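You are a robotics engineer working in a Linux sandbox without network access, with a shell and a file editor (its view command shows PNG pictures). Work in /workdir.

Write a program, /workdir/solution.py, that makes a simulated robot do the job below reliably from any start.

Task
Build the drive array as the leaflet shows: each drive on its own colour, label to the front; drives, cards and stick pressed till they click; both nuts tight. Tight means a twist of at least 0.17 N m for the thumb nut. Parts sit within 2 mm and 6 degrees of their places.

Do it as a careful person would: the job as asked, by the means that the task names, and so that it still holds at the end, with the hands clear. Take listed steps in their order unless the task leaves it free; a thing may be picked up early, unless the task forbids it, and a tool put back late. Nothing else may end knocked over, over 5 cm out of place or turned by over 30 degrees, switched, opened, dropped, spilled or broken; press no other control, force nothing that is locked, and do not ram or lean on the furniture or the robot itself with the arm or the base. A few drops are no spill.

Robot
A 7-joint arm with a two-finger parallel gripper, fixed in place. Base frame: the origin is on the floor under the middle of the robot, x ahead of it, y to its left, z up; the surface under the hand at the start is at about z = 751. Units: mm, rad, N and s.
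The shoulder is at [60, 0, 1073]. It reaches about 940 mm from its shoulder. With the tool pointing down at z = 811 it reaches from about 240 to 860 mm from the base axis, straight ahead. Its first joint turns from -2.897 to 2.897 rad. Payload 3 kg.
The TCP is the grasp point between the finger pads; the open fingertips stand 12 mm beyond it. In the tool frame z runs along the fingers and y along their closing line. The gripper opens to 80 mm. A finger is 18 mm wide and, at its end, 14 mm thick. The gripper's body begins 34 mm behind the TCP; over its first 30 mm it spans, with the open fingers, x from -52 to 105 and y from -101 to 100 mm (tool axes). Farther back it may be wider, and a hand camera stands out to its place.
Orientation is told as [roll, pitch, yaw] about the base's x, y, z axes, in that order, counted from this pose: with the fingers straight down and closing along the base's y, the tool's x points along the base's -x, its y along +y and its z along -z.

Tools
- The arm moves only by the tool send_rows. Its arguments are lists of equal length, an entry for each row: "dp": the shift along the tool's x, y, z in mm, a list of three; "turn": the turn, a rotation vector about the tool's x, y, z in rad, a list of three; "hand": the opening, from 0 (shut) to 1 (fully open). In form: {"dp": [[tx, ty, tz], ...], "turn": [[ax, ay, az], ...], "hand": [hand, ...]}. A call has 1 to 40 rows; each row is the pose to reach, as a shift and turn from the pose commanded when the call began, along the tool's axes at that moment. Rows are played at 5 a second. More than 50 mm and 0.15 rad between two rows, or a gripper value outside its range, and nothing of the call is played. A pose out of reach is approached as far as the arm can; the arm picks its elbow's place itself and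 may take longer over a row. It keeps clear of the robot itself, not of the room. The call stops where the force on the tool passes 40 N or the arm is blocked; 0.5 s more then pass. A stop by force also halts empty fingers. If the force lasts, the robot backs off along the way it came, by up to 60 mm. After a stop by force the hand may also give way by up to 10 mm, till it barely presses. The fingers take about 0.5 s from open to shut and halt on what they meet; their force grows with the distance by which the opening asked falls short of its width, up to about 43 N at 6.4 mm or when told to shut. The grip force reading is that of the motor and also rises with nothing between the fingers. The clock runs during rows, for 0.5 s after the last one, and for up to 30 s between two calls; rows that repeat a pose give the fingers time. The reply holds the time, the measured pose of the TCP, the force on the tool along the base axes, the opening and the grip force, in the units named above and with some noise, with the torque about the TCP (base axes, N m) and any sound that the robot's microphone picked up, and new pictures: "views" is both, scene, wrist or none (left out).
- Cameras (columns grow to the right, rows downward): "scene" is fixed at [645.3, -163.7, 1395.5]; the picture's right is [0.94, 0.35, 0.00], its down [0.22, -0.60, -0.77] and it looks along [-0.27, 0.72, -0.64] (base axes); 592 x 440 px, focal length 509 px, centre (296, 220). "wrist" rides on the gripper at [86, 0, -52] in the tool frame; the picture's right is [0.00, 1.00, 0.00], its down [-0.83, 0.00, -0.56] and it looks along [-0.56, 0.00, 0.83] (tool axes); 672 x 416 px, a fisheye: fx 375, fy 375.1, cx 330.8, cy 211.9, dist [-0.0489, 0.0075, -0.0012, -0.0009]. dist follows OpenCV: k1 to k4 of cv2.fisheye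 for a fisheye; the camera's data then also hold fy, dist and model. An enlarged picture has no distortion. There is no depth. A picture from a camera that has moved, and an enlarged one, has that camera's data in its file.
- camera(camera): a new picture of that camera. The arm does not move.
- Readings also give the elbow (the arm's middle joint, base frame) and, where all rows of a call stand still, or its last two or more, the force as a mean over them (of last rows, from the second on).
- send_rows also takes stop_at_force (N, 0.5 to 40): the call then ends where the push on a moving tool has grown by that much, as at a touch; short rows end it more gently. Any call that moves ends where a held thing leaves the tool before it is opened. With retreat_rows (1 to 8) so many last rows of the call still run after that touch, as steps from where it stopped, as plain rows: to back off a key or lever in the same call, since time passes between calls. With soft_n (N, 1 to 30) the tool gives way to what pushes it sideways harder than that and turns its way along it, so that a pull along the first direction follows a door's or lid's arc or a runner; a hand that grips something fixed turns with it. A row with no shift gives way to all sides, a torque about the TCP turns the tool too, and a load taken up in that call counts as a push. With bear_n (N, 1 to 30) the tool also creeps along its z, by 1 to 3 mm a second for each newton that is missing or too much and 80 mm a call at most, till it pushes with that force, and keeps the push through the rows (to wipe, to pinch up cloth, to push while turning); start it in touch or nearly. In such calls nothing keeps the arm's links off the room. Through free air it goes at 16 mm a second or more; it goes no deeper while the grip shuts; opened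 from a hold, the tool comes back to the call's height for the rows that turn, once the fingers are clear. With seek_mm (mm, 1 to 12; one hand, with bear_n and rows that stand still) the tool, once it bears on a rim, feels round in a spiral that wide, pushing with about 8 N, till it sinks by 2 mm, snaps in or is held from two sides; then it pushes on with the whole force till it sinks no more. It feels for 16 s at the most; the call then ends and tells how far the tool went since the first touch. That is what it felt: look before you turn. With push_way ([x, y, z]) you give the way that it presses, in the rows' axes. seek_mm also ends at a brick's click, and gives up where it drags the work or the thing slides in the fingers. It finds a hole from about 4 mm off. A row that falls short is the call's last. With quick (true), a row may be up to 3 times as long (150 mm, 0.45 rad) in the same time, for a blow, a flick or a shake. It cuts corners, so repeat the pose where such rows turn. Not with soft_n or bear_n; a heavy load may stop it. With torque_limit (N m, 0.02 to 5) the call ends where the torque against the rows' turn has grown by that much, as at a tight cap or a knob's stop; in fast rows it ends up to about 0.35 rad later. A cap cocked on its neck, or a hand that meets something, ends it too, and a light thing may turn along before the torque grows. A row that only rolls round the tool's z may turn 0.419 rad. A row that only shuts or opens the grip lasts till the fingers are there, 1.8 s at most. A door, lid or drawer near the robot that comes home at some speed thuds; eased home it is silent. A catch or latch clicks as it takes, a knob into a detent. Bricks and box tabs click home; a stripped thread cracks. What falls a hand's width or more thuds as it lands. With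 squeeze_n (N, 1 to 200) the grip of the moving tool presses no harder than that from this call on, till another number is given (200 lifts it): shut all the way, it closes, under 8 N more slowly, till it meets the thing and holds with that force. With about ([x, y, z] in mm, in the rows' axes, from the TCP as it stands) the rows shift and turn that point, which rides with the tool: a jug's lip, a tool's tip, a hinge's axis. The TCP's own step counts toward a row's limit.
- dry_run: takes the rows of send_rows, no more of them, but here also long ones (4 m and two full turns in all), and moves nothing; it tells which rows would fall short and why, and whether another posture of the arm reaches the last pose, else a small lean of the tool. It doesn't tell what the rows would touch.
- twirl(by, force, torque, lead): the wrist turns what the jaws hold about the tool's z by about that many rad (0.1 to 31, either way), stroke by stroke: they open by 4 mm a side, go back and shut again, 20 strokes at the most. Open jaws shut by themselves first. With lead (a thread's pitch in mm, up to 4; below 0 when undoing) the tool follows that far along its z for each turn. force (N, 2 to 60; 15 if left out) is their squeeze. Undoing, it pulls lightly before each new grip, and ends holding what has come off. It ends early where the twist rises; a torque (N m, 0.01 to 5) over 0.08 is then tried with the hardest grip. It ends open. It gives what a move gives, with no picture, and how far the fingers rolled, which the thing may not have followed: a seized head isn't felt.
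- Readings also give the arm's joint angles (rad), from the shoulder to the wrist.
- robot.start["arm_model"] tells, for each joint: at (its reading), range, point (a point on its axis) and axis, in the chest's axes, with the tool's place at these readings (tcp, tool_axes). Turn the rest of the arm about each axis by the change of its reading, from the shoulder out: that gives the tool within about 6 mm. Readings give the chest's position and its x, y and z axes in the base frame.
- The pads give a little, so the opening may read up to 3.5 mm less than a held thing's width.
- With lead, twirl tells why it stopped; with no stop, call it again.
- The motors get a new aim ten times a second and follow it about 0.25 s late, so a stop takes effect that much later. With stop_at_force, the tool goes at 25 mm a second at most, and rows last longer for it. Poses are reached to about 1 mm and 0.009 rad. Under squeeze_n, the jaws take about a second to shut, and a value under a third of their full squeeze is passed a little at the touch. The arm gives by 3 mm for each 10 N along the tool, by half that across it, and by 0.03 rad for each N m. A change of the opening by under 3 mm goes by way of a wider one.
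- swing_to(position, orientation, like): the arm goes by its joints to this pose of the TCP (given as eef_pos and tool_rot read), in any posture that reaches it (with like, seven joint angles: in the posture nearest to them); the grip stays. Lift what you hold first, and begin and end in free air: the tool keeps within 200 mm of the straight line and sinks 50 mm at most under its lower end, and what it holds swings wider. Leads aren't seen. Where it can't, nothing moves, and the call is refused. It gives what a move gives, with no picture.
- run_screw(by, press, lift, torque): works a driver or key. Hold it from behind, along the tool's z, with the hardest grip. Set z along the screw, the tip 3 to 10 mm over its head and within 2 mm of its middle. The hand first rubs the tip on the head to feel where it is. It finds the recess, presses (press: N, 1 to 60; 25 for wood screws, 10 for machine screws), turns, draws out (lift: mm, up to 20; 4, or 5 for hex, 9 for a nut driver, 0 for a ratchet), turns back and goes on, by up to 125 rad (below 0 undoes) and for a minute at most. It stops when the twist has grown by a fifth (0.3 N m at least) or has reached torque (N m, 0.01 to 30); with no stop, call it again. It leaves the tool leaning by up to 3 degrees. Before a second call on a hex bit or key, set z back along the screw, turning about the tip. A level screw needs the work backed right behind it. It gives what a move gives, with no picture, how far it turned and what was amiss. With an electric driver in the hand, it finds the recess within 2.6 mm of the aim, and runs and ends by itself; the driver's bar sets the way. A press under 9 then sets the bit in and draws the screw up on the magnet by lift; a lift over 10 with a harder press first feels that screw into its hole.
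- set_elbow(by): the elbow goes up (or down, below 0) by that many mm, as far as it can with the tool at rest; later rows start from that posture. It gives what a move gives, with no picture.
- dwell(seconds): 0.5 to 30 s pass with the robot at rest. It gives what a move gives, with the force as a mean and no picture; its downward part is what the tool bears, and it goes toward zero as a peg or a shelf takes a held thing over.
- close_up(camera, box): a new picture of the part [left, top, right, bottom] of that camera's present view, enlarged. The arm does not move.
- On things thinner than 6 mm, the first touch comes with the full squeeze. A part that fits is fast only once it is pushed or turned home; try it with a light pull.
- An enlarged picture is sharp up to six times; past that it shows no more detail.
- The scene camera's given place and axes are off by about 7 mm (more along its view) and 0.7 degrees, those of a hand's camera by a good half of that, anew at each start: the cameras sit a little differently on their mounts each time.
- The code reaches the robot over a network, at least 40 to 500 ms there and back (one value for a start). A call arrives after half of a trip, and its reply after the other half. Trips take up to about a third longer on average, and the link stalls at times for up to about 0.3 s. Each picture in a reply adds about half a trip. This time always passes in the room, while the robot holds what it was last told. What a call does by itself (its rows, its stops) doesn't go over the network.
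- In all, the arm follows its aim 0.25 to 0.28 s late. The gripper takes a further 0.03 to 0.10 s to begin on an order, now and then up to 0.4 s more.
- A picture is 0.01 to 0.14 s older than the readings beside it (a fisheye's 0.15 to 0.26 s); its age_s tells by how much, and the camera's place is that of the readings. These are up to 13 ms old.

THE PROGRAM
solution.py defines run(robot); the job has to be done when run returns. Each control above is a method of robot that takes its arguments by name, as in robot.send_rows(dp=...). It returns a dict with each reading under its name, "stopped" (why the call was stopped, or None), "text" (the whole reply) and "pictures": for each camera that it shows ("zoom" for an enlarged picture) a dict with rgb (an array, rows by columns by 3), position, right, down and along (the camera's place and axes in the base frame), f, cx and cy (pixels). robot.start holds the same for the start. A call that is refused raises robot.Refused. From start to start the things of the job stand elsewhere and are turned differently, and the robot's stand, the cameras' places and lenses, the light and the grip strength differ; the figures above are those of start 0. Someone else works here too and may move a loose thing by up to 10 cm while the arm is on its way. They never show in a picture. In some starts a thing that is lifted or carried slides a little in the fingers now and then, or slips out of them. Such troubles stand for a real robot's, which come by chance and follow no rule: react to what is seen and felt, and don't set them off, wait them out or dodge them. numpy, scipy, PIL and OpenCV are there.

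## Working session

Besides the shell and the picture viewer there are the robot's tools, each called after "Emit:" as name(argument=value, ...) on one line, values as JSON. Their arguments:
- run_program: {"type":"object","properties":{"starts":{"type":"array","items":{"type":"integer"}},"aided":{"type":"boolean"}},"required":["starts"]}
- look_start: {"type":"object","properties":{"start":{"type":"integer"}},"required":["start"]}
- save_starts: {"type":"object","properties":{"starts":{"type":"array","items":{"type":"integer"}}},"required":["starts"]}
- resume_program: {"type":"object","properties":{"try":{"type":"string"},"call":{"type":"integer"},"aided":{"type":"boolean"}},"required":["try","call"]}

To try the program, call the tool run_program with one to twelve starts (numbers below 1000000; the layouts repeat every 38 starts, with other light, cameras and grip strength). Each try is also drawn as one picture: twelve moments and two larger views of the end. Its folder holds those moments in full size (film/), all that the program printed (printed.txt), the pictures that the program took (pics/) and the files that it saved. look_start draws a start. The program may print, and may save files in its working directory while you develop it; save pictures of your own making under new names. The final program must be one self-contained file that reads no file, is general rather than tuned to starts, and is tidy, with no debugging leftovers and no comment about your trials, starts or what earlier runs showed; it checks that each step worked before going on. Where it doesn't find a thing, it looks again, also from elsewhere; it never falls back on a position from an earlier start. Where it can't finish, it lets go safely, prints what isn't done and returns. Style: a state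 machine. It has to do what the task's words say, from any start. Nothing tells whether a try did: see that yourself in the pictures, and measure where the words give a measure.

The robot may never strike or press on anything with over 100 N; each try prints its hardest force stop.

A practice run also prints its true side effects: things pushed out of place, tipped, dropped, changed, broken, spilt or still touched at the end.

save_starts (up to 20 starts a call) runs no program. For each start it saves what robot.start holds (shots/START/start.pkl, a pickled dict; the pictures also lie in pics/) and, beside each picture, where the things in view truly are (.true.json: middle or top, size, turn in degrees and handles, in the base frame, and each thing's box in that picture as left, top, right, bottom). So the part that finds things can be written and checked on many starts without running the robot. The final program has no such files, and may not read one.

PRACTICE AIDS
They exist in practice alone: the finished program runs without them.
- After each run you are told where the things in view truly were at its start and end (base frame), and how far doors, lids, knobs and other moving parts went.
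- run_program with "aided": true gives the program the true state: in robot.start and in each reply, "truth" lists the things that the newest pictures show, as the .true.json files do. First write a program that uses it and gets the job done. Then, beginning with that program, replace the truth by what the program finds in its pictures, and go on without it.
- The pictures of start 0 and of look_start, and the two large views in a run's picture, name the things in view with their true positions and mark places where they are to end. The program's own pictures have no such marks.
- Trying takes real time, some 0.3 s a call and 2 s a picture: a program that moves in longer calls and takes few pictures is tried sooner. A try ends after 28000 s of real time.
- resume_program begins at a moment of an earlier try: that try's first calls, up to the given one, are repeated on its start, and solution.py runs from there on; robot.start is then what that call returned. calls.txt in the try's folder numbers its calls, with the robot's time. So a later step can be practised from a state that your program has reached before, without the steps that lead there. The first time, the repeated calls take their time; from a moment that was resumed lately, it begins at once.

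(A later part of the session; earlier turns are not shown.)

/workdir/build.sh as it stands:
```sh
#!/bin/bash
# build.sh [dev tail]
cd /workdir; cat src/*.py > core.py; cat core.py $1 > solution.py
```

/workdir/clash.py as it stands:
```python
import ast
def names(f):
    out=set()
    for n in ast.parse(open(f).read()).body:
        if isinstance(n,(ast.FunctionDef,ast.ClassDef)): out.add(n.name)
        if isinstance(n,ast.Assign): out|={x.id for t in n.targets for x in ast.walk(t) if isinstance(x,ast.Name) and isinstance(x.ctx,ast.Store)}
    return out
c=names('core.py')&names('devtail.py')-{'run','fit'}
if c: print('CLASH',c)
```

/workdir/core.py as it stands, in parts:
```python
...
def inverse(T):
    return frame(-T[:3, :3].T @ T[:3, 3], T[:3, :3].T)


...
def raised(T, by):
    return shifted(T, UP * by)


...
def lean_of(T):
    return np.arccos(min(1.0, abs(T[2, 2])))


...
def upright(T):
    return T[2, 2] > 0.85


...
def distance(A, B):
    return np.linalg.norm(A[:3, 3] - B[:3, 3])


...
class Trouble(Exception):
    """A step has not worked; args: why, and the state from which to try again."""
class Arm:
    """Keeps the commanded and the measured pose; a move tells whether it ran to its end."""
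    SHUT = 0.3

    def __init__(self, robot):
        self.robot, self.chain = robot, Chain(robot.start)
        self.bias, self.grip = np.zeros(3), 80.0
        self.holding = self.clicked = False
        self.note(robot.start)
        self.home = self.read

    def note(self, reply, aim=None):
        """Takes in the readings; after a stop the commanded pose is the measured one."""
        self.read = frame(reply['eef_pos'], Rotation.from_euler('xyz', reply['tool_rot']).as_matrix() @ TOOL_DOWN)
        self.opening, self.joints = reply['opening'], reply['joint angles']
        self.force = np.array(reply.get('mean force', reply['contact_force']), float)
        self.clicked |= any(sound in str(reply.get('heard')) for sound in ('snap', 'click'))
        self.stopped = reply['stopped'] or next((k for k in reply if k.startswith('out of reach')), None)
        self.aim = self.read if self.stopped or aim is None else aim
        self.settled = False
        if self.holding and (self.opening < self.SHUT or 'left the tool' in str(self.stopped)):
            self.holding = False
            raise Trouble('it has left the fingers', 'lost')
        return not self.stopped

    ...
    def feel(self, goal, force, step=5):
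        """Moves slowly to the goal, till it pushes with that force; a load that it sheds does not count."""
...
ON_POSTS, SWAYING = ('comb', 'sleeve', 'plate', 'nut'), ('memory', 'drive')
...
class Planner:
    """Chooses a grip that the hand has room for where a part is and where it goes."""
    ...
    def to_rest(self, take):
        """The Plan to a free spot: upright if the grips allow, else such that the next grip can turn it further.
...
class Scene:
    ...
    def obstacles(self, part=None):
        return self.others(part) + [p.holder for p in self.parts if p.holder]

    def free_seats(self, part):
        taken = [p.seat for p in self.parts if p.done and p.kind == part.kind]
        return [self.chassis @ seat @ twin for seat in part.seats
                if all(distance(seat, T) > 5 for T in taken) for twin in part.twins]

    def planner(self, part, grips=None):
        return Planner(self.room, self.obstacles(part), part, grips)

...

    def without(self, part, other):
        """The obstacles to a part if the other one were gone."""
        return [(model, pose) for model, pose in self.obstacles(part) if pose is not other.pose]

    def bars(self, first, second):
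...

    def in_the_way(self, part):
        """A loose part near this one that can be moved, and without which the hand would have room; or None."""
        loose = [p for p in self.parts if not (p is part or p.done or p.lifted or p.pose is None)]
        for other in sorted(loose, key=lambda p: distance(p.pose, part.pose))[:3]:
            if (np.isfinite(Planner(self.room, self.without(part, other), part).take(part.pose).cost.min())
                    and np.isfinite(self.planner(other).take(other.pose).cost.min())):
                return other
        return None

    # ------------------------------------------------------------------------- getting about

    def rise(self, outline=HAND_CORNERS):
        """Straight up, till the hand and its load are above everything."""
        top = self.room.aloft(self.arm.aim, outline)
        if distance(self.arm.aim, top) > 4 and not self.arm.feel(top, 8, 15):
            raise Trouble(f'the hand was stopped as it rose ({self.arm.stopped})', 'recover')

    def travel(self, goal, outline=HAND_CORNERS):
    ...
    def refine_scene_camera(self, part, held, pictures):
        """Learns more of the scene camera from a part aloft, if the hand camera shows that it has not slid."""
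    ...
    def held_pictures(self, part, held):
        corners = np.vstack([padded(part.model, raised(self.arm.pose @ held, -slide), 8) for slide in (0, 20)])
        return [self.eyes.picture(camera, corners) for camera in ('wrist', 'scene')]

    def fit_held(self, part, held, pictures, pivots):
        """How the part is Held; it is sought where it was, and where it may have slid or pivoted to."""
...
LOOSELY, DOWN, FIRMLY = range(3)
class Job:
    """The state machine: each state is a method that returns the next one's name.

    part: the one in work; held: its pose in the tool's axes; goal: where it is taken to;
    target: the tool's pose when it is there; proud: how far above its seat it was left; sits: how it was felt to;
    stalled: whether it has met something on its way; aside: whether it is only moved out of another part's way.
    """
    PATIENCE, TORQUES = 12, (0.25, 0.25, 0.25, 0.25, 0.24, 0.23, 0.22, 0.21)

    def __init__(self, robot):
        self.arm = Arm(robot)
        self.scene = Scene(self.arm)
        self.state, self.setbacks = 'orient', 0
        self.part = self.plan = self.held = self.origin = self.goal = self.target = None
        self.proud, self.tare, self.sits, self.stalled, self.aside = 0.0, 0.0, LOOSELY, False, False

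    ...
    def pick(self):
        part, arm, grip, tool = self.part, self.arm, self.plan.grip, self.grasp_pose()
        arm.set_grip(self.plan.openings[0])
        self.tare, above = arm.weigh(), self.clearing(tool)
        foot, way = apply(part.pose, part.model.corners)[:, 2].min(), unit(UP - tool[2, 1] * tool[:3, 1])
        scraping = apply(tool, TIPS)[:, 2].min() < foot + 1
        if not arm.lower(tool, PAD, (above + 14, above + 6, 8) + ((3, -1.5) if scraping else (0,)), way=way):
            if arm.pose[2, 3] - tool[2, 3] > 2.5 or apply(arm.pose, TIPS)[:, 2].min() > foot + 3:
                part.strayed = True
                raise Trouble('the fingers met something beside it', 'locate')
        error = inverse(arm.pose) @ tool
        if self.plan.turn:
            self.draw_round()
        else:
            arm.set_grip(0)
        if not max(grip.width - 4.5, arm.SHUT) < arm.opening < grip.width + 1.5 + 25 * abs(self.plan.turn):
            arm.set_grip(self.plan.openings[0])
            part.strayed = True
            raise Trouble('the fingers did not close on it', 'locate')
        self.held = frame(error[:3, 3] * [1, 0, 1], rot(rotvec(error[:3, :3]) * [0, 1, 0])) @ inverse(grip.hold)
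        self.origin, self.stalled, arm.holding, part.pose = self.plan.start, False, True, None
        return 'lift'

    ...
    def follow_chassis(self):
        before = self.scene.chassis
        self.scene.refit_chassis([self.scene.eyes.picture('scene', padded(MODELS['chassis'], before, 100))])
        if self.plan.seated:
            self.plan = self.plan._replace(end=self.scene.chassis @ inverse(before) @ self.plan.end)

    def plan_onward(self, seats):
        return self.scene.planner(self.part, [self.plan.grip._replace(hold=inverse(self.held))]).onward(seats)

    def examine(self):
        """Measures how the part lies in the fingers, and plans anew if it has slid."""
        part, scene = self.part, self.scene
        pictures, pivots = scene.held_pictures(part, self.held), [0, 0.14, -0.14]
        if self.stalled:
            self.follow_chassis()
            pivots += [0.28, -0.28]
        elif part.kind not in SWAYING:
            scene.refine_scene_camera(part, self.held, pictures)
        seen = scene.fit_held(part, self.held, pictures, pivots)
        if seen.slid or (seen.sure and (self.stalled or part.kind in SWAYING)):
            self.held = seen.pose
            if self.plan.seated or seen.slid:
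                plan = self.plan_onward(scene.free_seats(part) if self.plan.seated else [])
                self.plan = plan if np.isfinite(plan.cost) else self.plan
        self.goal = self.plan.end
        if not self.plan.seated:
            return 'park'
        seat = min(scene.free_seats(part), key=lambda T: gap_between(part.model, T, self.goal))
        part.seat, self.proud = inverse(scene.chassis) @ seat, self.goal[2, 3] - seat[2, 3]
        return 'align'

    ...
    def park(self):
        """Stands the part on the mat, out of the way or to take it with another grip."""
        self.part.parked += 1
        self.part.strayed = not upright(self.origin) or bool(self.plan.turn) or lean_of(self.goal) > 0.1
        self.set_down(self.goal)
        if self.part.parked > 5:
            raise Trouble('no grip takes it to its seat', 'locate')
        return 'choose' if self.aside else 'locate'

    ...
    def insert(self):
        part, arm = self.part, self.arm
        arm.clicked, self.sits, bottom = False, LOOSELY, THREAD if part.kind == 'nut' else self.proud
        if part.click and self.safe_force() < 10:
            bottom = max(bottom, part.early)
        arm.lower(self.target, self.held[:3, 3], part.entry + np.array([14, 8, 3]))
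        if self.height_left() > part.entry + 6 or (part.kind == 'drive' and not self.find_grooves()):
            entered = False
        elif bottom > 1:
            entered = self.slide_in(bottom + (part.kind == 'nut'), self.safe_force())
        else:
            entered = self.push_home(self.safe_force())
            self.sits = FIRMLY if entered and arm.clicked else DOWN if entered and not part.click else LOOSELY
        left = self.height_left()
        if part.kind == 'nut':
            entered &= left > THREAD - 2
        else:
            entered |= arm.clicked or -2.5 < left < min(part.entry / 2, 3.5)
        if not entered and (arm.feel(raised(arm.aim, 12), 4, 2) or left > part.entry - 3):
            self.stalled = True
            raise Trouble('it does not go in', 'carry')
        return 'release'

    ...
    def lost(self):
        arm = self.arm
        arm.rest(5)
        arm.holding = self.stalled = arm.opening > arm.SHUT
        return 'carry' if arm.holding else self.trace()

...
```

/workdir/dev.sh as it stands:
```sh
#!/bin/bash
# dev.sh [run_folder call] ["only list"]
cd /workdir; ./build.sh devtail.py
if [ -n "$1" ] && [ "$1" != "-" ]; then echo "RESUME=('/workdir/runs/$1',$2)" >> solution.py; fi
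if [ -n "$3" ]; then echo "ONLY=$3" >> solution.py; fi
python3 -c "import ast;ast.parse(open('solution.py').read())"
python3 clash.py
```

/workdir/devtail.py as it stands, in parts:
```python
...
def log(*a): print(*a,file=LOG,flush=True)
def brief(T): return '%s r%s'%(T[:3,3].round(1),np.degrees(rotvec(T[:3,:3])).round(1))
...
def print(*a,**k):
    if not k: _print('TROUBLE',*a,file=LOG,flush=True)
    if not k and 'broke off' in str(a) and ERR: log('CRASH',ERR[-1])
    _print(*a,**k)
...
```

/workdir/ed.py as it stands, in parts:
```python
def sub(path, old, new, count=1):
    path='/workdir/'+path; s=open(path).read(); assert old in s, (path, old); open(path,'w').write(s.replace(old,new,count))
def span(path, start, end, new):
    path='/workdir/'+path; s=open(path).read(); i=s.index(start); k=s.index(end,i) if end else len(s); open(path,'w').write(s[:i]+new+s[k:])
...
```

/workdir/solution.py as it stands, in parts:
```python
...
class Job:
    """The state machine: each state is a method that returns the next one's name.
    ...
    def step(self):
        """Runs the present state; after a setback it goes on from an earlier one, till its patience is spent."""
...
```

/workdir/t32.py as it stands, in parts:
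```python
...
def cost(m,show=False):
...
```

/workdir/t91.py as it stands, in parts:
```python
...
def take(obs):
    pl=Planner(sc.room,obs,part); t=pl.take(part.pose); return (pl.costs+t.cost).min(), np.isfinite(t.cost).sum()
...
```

```bash
cd /workdir && cat > e1.py <<'EOF'
from ed import *
# empty fingers
sub(A, '''    """Keeps the commanded and the measured pose; a move tells whether it ran to its end."""
    SHUT = 0.3

''', '''    """Keeps the commanded and the measured pose; a move tells whether it ran to its end.

    shut: the opening under which the fingers that are holding something have lost it.
    """

''')
sub(A, '''        self.bias, self.grip = np.zeros(3), 80.0
''', '''        self.bias, self.grip, self.shut = np.zeros(3), 80.0, 0.0
''')
sub(A, "self.opening < self.SHUT or", "self.opening < self.shut or")
sub(J, '''        error = inverse(arm.pose) @ tool
''', '''        error, arm.shut = inverse(arm.pose) @ tool, np.clip(grip.width / 7, 0.45, 2)
''')
sub(J, "max(grip.width - 4.5, arm.SHUT)", "max(grip.width - 4.5, arm.shut)")
sub(J, '''        arm.holding = self.stalled = arm.opening > arm.SHUT
''', '''        arm.holding, self.stalls = arm.opening > arm.shut, self.stalls + 1
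''')
# stalls
sub(J, '''    stalled: whether it has met something on its way; aside: whether it is only moved out of another part's way.
''', '''    stalls: how often it has met something on its way; aside: whether it is only moved out of another part's way.
''')
sub(J, "self.proud, self.tare, self.sits, self.stalled, self.aside = 0.0, 0.0, LOOSELY, False, False",
       "self.proud, self.tare, self.sits, self.stalls, self.aside = 0.0, 0.0, LOOSELY, 0, False")
sub(J, "self.origin, self.stalled, arm.holding, part.pose = self.plan.start, False, True, None",
       "self.origin, self.stalls, arm.holding, part.pose = self.plan.start, 0, True, None")
span(J, "    def examine(self):", "        self.goal = self.plan.end\n", '''    def examine(self):
        """Measures how the part lies in the fingers; plans anew if it has slid, and for a new grip if it keeps stalling."""
        part, scene = self.part, self.scene
        pictures, pivots = scene.held_pictures(part, self.held), [0, 0.14, -0.14]
        if self.stalls:
            self.follow_chassis()
            pivots += [0.28, -0.28]
        elif part.kind not in SWAYING:
            scene.refine_scene_camera(part, self.held, pictures)
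        seen = scene.fit_held(part, self.held, pictures, pivots)
        measured = seen.slid or (seen.sure and (self.stalls or part.kind in SWAYING))
        afresh = self.stalls > 3 and upright(part.rests[0])
        if measured:
            self.held = seen.pose
        if afresh or seen.slid or (measured and self.plan.seated):
            plan = self.plan_onward(scene.free_seats(part) if self.plan.seated and not afresh else [])
            self.plan = plan if np.isfinite(plan.cost) else self.plan
''')
sub(J, "self.part.strayed = not upright(self.origin) or bool(self.plan.turn) or lean_of(self.goal) > 0.1",
       "self.part.strayed = not upright(self.origin) or bool(self.plan.turn or self.stalls) or lean_of(self.goal) > 0.1")
sub(J, '''            self.stalled = True
            raise Trouble('it does not go in', 'carry')''', '''            self.stalls += 1
            raise Trouble('it does not go in', 'carry')''')
sub(J, '''            self.stalled = True
            if arm.feel(raised(arm.aim, 20), 8, 2):''', '''            self.stalls += 1
            if arm.feel(raised(arm.aim, 20), 8, 2):''')
# neighbours
sub(S, '''    def without(self, part, other):
        """The obstacles to a part if the other one were gone."""
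        return [(model, pose) for model, pose in self.obstacles(part) if pose is not other.pose]
''', '''    def without(self, part, *gone):
        """The obstacles to a part if some others were gone."""
        return [(model, pose) for model, pose in self.obstacles(part) if all(pose is not p.pose for p in gone)]
''')
span(S, "    def in_the_way(self, part):", "    # ------------------------------------------------------------------------- getting about", '''    def in_the_way(self, part):
        """Of the fewest loose parts nearby without which the hand would have room, one that can be moved; or None."""
        def in_reach(thing, *gone):
            return np.isfinite(Planner(self.room, self.without(thing, *gone), thing).take(thing.pose).cost.min())

        loose = [p for p in self.parts if not (p is part or p.done or p.pose is None) and upright(p.rests[0])]
        near = [p for p in sorted(loose, key=lambda p: distance(p.pose, part.pose))[:5] if in_reach(p)]
        for count in range(1, len(near) + 1) if in_reach(part, *near) else ():
            for group in itertools.combinations(near, count):
                if in_reach(part, *group):
                    return group[0]
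        return None

''')
EOF
cat ed.py; python3 e1.py && ./build.sh && python3 lint.py core.py | grep -v "^free"; grep -n "stalled\|SHUT" src/*.py devtail.py; sed -n '/def examine/,/return .align./p' src/70_job.py
cat >> t91.py <<'EOF'
for k in range(4):
    t=time.time(); n=sc.in_the_way(part); print(n and n.name, time.time()-t)
    if not n: break
    pl=sc.planner(n); t=time.time(); plan=pl.to_rest(pl.take(n.pose)); print(plan.cost, plan.grip.width, brief(inverse(sc.room.mat)@plan.end), time.time()-t)
    n.pose=plan.end; n.parked+=1
    plan=sc.planner(part).plan(part.pose,sc.free_seats(part)); print('sleeve',plan.cost,plan.seated)
    if np.isfinite(plan.cost): break
EOF
sed -i '/^print(.all.,take/,/^t=time.time(); print(sc.planner/d' t91.py; time python3 t91.py | tail -12
```

```text
def sub(path, old, new, count=1):
    path='/workdir/'+path; s=open(path).read(); assert old in s, (path, old); open(path,'w').write(s.replace(old,new,count))
def span(path, start, end, new):
    path='/workdir/'+path; s=open(path).read(); i=s.index(start); k=s.index(end,i) if end else len(s); open(path,'w').write(s[:i]+new+s[k:])
J,A,S,P,R,V,M,F='src/70_job.py','src/40_arm.py','src/60_sight.py','src/55_parts.py','src/50_room.py','src/30_vision.py','src/20_models.py','src/35_finder.py'
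undefined set()
unused ['run']
unknown attrs {'mean'}
unread attrs set()
unused local scores {'total'}
long []
    def examine(self):
        """Measures how the part lies in the fingers; plans anew if it has slid, and for a new grip if it keeps stalling."""
        part, scene = self.part, self.scene
        pictures, pivots = scene.held_pictures(part, self.held), [0, 0.14, -0.14]
        if self.stalls:
            self.follow_chassis()
            pivots += [0.28, -0.28]
        elif part.kind not in SWAYING:
            scene.refine_scene_camera(part, self.held, pictures)
        seen = scene.fit_held(part, self.held, pictures, pivots)
        measured = seen.slid or (seen.sure and (self.stalls or part.kind in SWAYING))
        afresh = self.stalls > 3 and upright(part.rests[0])
        if measured:
            self.held = seen.pose
        if afresh or seen.slid or (measured and self.plan.seated):
            plan = self.plan_onward(scene.free_seats(part) if self.plan.seated and not afresh else [])
            self.plan = plan if np.isfinite(plan.cost) else self.plan
        self.goal = self.plan.end
        if not self.plan.seated:
            return 'park'
        seat = min(scene.free_seats(part), key=lambda T: gap_between(part.model, T, self.goal))
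        part.seat, self.proud = inverse(scene.chassis) @ seat, self.goal[2, 3] - seat[2, 3]
        return 'align'
first thumb nut [-326.22  110.48   -0.29] 1.0 False
second thumb nut [ -5.01 160.68  -0.22] -5.0 False
shoulder [-204.9   518.41  320.64]
green drive 16.40045428276062
0.002459851762671881 69.8 [140. 140.   0.] r[  -0.    -0.  -135.1] 0.9813501834869385
sleeve inf True
red drive 7.311013221740723
0.026691677623507402 69.8 [180.  80.   0.] r[  -0.    -0.  -135.1] 0.9152927398681641
sleeve inf True
blue drive 4.344278335571289
0.1464265191789858 69.8 [-180.  100.    0.] r[  -0.    -0.  -135.1] 0.5686800479888916
sleeve 3.6548866251681176 True
real	0m38.385s
user	0m37.469s
sys	0m1.248s
```

```bash
cd /workdir && ./dev.sh - - "['comb','drive']" && cat >> solution.py <<'EOF'
_insert=Job.insert; FAKE={}
def insert_(s):
    if s.part.name in ('first comb','green drive') and s.part.name not in FAKE:
        FAKE[s.part.name]=1; s.stalls=4; raise Trouble('forced stall','carry')
    return _insert(s)
Job.insert=insert_
def HOOK(job):
    while job.state!='choose': job.step()
    for name in ('green drive','red drive','blue drive'):
        job.part=next(p for p in job.scene.parts if p.name==name); job.aside=True; job.state='locate'
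        while job.state not in ('choose','end'):
            log('#aside',name,job.state); job.step()
    return False
EOF
python3 -c "import ast;ast.parse(open('solution.py').read())"
```

```text
(no output)
```

Emit:
run_program(starts=[16,9,27,33], aided=true)

```text
start 16: the program ran to its end; ended at 1121 s after 528 calls; force stops 0; side effects: none; picture: runs/051_start16/film.png
truly, at the start (base frame, mm): array chassis middle [344.0, 503.0, 826.0], turned 25.0 degrees; guide comb middle [144.0, 747.0, 782.0], turned 45.0 degrees; long sleeve middle [273.0, 782.0, 780.0], turned -122.0 degrees; guide comb middle [-79.0, 646.0, 782.0], turned -172.0 degrees; long sleeve middle [72.0, 794.0, 780.0], turned -45.0 degrees; top plate middle [53.0, 698.0, 762.0], turned 44.0 degrees; black fan middle [349.0, 219.0, 782.0], turned -110.0 degrees; white dust filter middle [546.0, 322.0, 788.0], turned -56.0 degrees; purple cache battery middle [392.0, 268.0, 773.0], turned -89.0 degrees; red array drive middle [251.0, 682.0, 813.0], turned -51.0 degrees; yellow array drive middle [204.0, 644.0, 813.0], turned -51.0 degrees; green array drive middle [274.0, 701.0, 813.0], turned -51.0 degrees; blue array drive middle [228.0, 663.0, 813.0], turned -51.0 degrees; thumb nut middle [171.0, 395.0, 762.0], turned -148.0 degrees; thumb nut middle [434.0, 202.0, 762.0], turned 137.0 degrees; red controller card middle [474.0, 383.0, 790.0], turned -56.0 degrees
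truly, at the end (base frame, mm): array chassis middle [343.0, 503.0, 826.0], turned 25.0 degrees; guide comb middle [306.0, 485.0, 796.0], turned -155.0 degrees; long sleeve middle [273.0, 782.0, 780.0], turned -122.0 degrees; guide comb middle [381.0, 520.0, 796.0], turned 25.0 degrees; long sleeve middle [72.0, 794.0, 780.0], turned -45.0 degrees; top plate middle [53.0, 698.0, 762.0], turned 44.0 degrees; black fan middle [349.0, 219.0, 782.0], turned -110.0 degrees; white dust filter middle [546.0, 322.0, 788.0], turned -56.0 degrees; purple cache battery middle [392.0, 268.0, 773.0], turned -89.0 degrees; red array drive middle [359.0, 470.0, 827.0], turned 25.0 degrees; yellow array drive middle [348.0, 492.0, 827.0], turned 26.0 degrees; green array drive middle [338.0, 513.0, 827.0], turned 25.0 degrees; blue array drive middle [328.0, 535.0, 827.0], turned 25.0 degrees; thumb nut middle [171.0, 395.0, 762.0], turned -148.0 degrees; thumb nut middle [434.0, 202.0, 762.0], turned 137.0 degrees; red controller card middle [474.0, 383.0, 790.0], turned -56.0 degrees
first comb: forced stall
green drive: forced stall
yellow drive: it has left the fingers
done 6 real 754s

start 9: the program ran to its end; ended at 1055 s after 524 calls; force stops 0; side effects: none; picture: runs/051_start9/film.png
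truly, at the start (base frame, mm): array chassis middle [400.0, 394.0, 826.0], turned 141.0 degrees; guide comb middle [-30.0, 569.0, 782.0], turned 91.0 degrees; long sleeve middle [84.0, 686.0, 780.0], turned 134.0 degrees; guide comb middle [221.0, 704.0, 782.0], turned 28.0 degrees; long sleeve middle [272.0, 636.0, 780.0], turned 127.0 degrees; top plate middle [84.0, 404.0, 762.0], turned 44.0 degrees; black fan middle [390.0, 199.0, 782.0], turned -101.0 degrees; white dust filter middle [614.0, 206.0, 788.0], turned -42.0 degrees; purple cache battery middle [296.0, 327.0, 773.0], turned -99.0 degrees; red array drive middle [181.0, 569.0, 813.0], turned -52.0 degrees; yellow array drive middle [134.0, 532.0, 813.0], turned -52.0 degrees; green array drive middle [204.0, 588.0, 813.0], turned -52.0 degrees; blue array drive middle [157.0, 550.0, 813.0], turned -52.0 degrees; thumb nut middle [85.0, 600.0, 762.0], turned -157.0 degrees; thumb nut middle [249.0, 263.0, 762.0], turned 25.0 degrees; red controller card middle [529.0, 249.0, 790.0], turned -42.0 degrees
truly, at the end (base frame, mm): array chassis middle [400.0, 393.0, 826.0], turned 141.0 degrees; guide comb middle [367.0, 420.0, 796.0], turned 141.0 degrees; long sleeve middle [84.0, 686.0, 780.0], turned 134.0 degrees; guide comb middle [432.0, 367.0, 796.0], turned -39.0 degrees; long sleeve middle [272.0, 636.0, 780.0], turned 127.0 degrees; top plate middle [84.0, 404.0, 762.0], turned 44.0 degrees; black fan middle [390.0, 199.0, 782.0], turned -101.0 degrees; white dust filter middle [614.0, 206.0, 788.0], turned -42.0 degrees; purple cache battery middle [296.0, 327.0, 773.0], turned -99.0 degrees; red array drive middle [423.0, 421.0, 827.0], turned 141.0 degrees; yellow array drive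 middle [407.0, 403.0, 827.0], turned 140.0 degrees; green array drive middle [392.0, 384.0, 827.0], turned 141.0 degrees; blue array drive middle [377.0, 366.0, 827.0], turned 141.0 degrees; thumb nut middle [85.0, 600.0, 762.0], turned -157.0 degrees; thumb nut middle [249.0, 263.0, 762.0], turned 25.0 degrees; red controller card middle [529.0, 249.0, 790.0], turned -42.0 degrees
first comb: forced stall
green drive: forced stall
done 6 real 736s

start 27: the program ran to its end; ended at 1362 s after 651 calls; force stops 0; side effects: none; picture: runs/051_start27/film.png
truly, at the start (base frame, mm): array chassis middle [592.0, 166.0, 826.0], turned -91.0 degrees; guide comb middle [651.0, 487.0, 782.0], turned 141.0 degrees; long sleeve middle [696.0, 578.0, 780.0], turned 139.0 degrees; guide comb middle [528.0, 555.0, 782.0], turned -80.0 degrees; long sleeve middle [436.0, 560.0, 780.0], turned -16.0 degrees; top plate middle [450.0, 406.0, 762.0], turned -65.0 degrees; black fan middle [407.0, 68.0, 782.0], turned -170.0 degrees; white dust filter middle [577.0, -102.0, 788.0], turned -90.0 degrees; purple cache battery middle [465.0, 223.0, 773.0], turned -152.0 degrees; red array drive middle [623.0, 365.0, 813.0], turned -89.0 degrees; yellow array drive middle [563.0, 363.0, 813.0], turned -89.0 degrees; green array drive middle [653.0, 365.0, 813.0], turned -89.0 degrees; blue array drive middle [593.0, 364.0, 813.0], turned -89.0 degrees; thumb nut middle [710.0, 207.0, 762.0], turned -135.0 degrees; thumb nut middle [682.0, 5.0, 762.0], turned -89.0 degrees; red controller card middle [552.0, -11.0, 790.0], turned -90.0 degrees
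truly, at the end (base frame, mm): array chassis middle [592.0, 166.0, 826.0], turned -91.0 degrees; guide comb middle [592.0, 125.0, 796.0], turned -91.0 degrees; long sleeve middle [696.0, 578.0, 780.0], turned 139.0 degrees; guide comb middle [593.0, 207.0, 796.0], turned 89.0 degrees; long sleeve middle [436.0, 560.0, 780.0], turned -16.0 degrees; top plate middle [450.0, 406.0, 762.0], turned -65.0 degrees; black fan middle [407.0, 68.0, 782.0], turned -170.0 degrees; white dust filter middle [577.0, -102.0, 788.0], turned -90.0 degrees; purple cache battery middle [465.0, 223.0, 773.0], turned -152.0 degrees; red array drive middle [556.0, 167.0, 827.0], turned -91.0 degrees; yellow array drive middle [580.0, 166.0, 827.0], turned -91.0 degrees; green array drive middle [604.0, 166.0, 827.0], turned -91.0 degrees; blue array drive middle [628.0, 166.0, 827.0], turned -91.0 degrees; thumb nut middle [710.0, 207.0, 762.0], turned -135.0 degrees; thumb nut middle [682.0, 5.0, 762.0], turned -89.0 degrees; red controller card middle [552.0, -11.0, 790.0], turned -90.0 degrees
blue drive: the hand has no room for it
first comb: the hand has no room for it
first comb: the hand has no room for it
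first comb: the hand has no room for it
first comb: the hand has no room for it
first comb: forced stall
blue drive: the hand has no room for it
yellow drive: the hand has no room for it
green drive: forced stall
done 6 real 1130s

start 33: the program ran to its end; ended at 1921 s after 844 calls; force stops 0; side effects: none; picture: runs/051_start33/film.png
truly, at the start (base frame, mm): array chassis middle [499.0, 535.0, 826.0], turned -110.0 degrees; guide comb middle [230.0, 848.0, 782.0], turned -140.0 degrees; long sleeve middle [266.0, 544.0, 780.0], turned -113.0 degrees; guide comb middle [24.0, 667.0, 782.0], turned 168.0 degrees; long sleeve middle [209.0, 782.0, 780.0], turned 31.0 degrees; top plate middle [193.0, 620.0, 762.0], turned -121.0 degrees; black fan middle [373.0, 639.0, 782.0], turned 40.0 degrees; white dust filter middle [710.0, 369.0, 788.0], turned -43.0 degrees; purple cache battery middle [517.0, 337.0, 773.0], turned -138.0 degrees; red array drive middle [333.0, 746.0, 813.0], turned -42.0 degrees; yellow array drive middle [292.0, 702.0, 813.0], turned -42.0 degrees; green array drive middle [353.0, 769.0, 813.0], turned -42.0 degrees; blue array drive middle [313.0, 724.0, 813.0], turned -42.0 degrees; thumb nut middle [390.0, 380.0, 762.0], turned -127.0 degrees; thumb nut middle [327.0, 458.0, 762.0], turned 153.0 degrees; red controller card middle [626.0, 412.0, 790.0], turned -43.0 degrees
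truly, at the end (base frame, mm): array chassis middle [499.0, 535.0, 826.0], turned -110.0 degrees; guide comb middle [484.0, 496.0, 796.0], turned -110.0 degrees; long sleeve middle [266.0, 544.0, 780.0], turned -113.0 degrees; guide comb middle [513.0, 574.0, 796.0], turned 70.0 degrees; long sleeve middle [209.0, 782.0, 780.0], turned 31.0 degrees; top plate middle [193.0, 620.0, 762.0], turned -121.0 degrees; black fan middle [373.0, 639.0, 782.0], turned 40.0 degrees; white dust filter middle [710.0, 369.0, 788.0], turned -43.0 degrees; purple cache battery middle [517.0, 338.0, 773.0], turned -138.0 degrees; red array drive middle [465.0, 547.0, 827.0], turned -110.0 degrees; yellow array drive middle [487.0, 539.0, 827.0], turned -110.0 degrees; green array drive middle [548.0, 329.0, 785.0], turned -24.0 degrees; blue array drive middle [532.0, 523.0, 827.0], turned -110.0 degrees; thumb nut middle [390.0, 380.0, 762.0], turned -127.0 degrees; thumb nut middle [327.0, 458.0, 762.0], turned 153.0 degrees; red controller card middle [626.0, 412.0, 790.0], turned -43.0 degrees
first comb: forced stall
green drive: it has left the fingers
green drive: it is not where it was sought
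green drive: it is not where it was sought
green drive: the hand has no room for it
green drive: the hand has no room for it
green drive: the hand has no room for it
green drive: it is not where it was sought
green drive: the hand has no room for it
green drive: the hand has no room for it
green drive: the hand has no room for it
green drive: it is not where it was sought
green drive: the hand has no room for it
green drive: it is not where it was sought
Not done: green drive, yellow drive, red drive, memory card, purple battery, red controller card, dust filter, orange stick, fan, first sleeve, second sleeve, top plate, first thumb nut, second thumb nut
done 5 real 1374s
```

```bash
cd /workdir && ./build.sh && cmp core.py solution.py && python3 lint.py solution.py | grep -v "^free" && rm -rf tmp/src_ctx16b && cp -r src tmp/src_ctx16b && grep -c "CRASH" runs/051_start*/log.txt; grep -n "open(\|pickle\|truth" solution.py | head
```

```text
undefined set()
unused ['run']
unknown attrs {'mean'}
unread attrs set()
unused local scores {'total'}
long []
runs/051_start16/log.txt:0
runs/051_start27/log.txt:0
runs/051_start33/log.txt:0
runs/051_start9/log.txt:0
```

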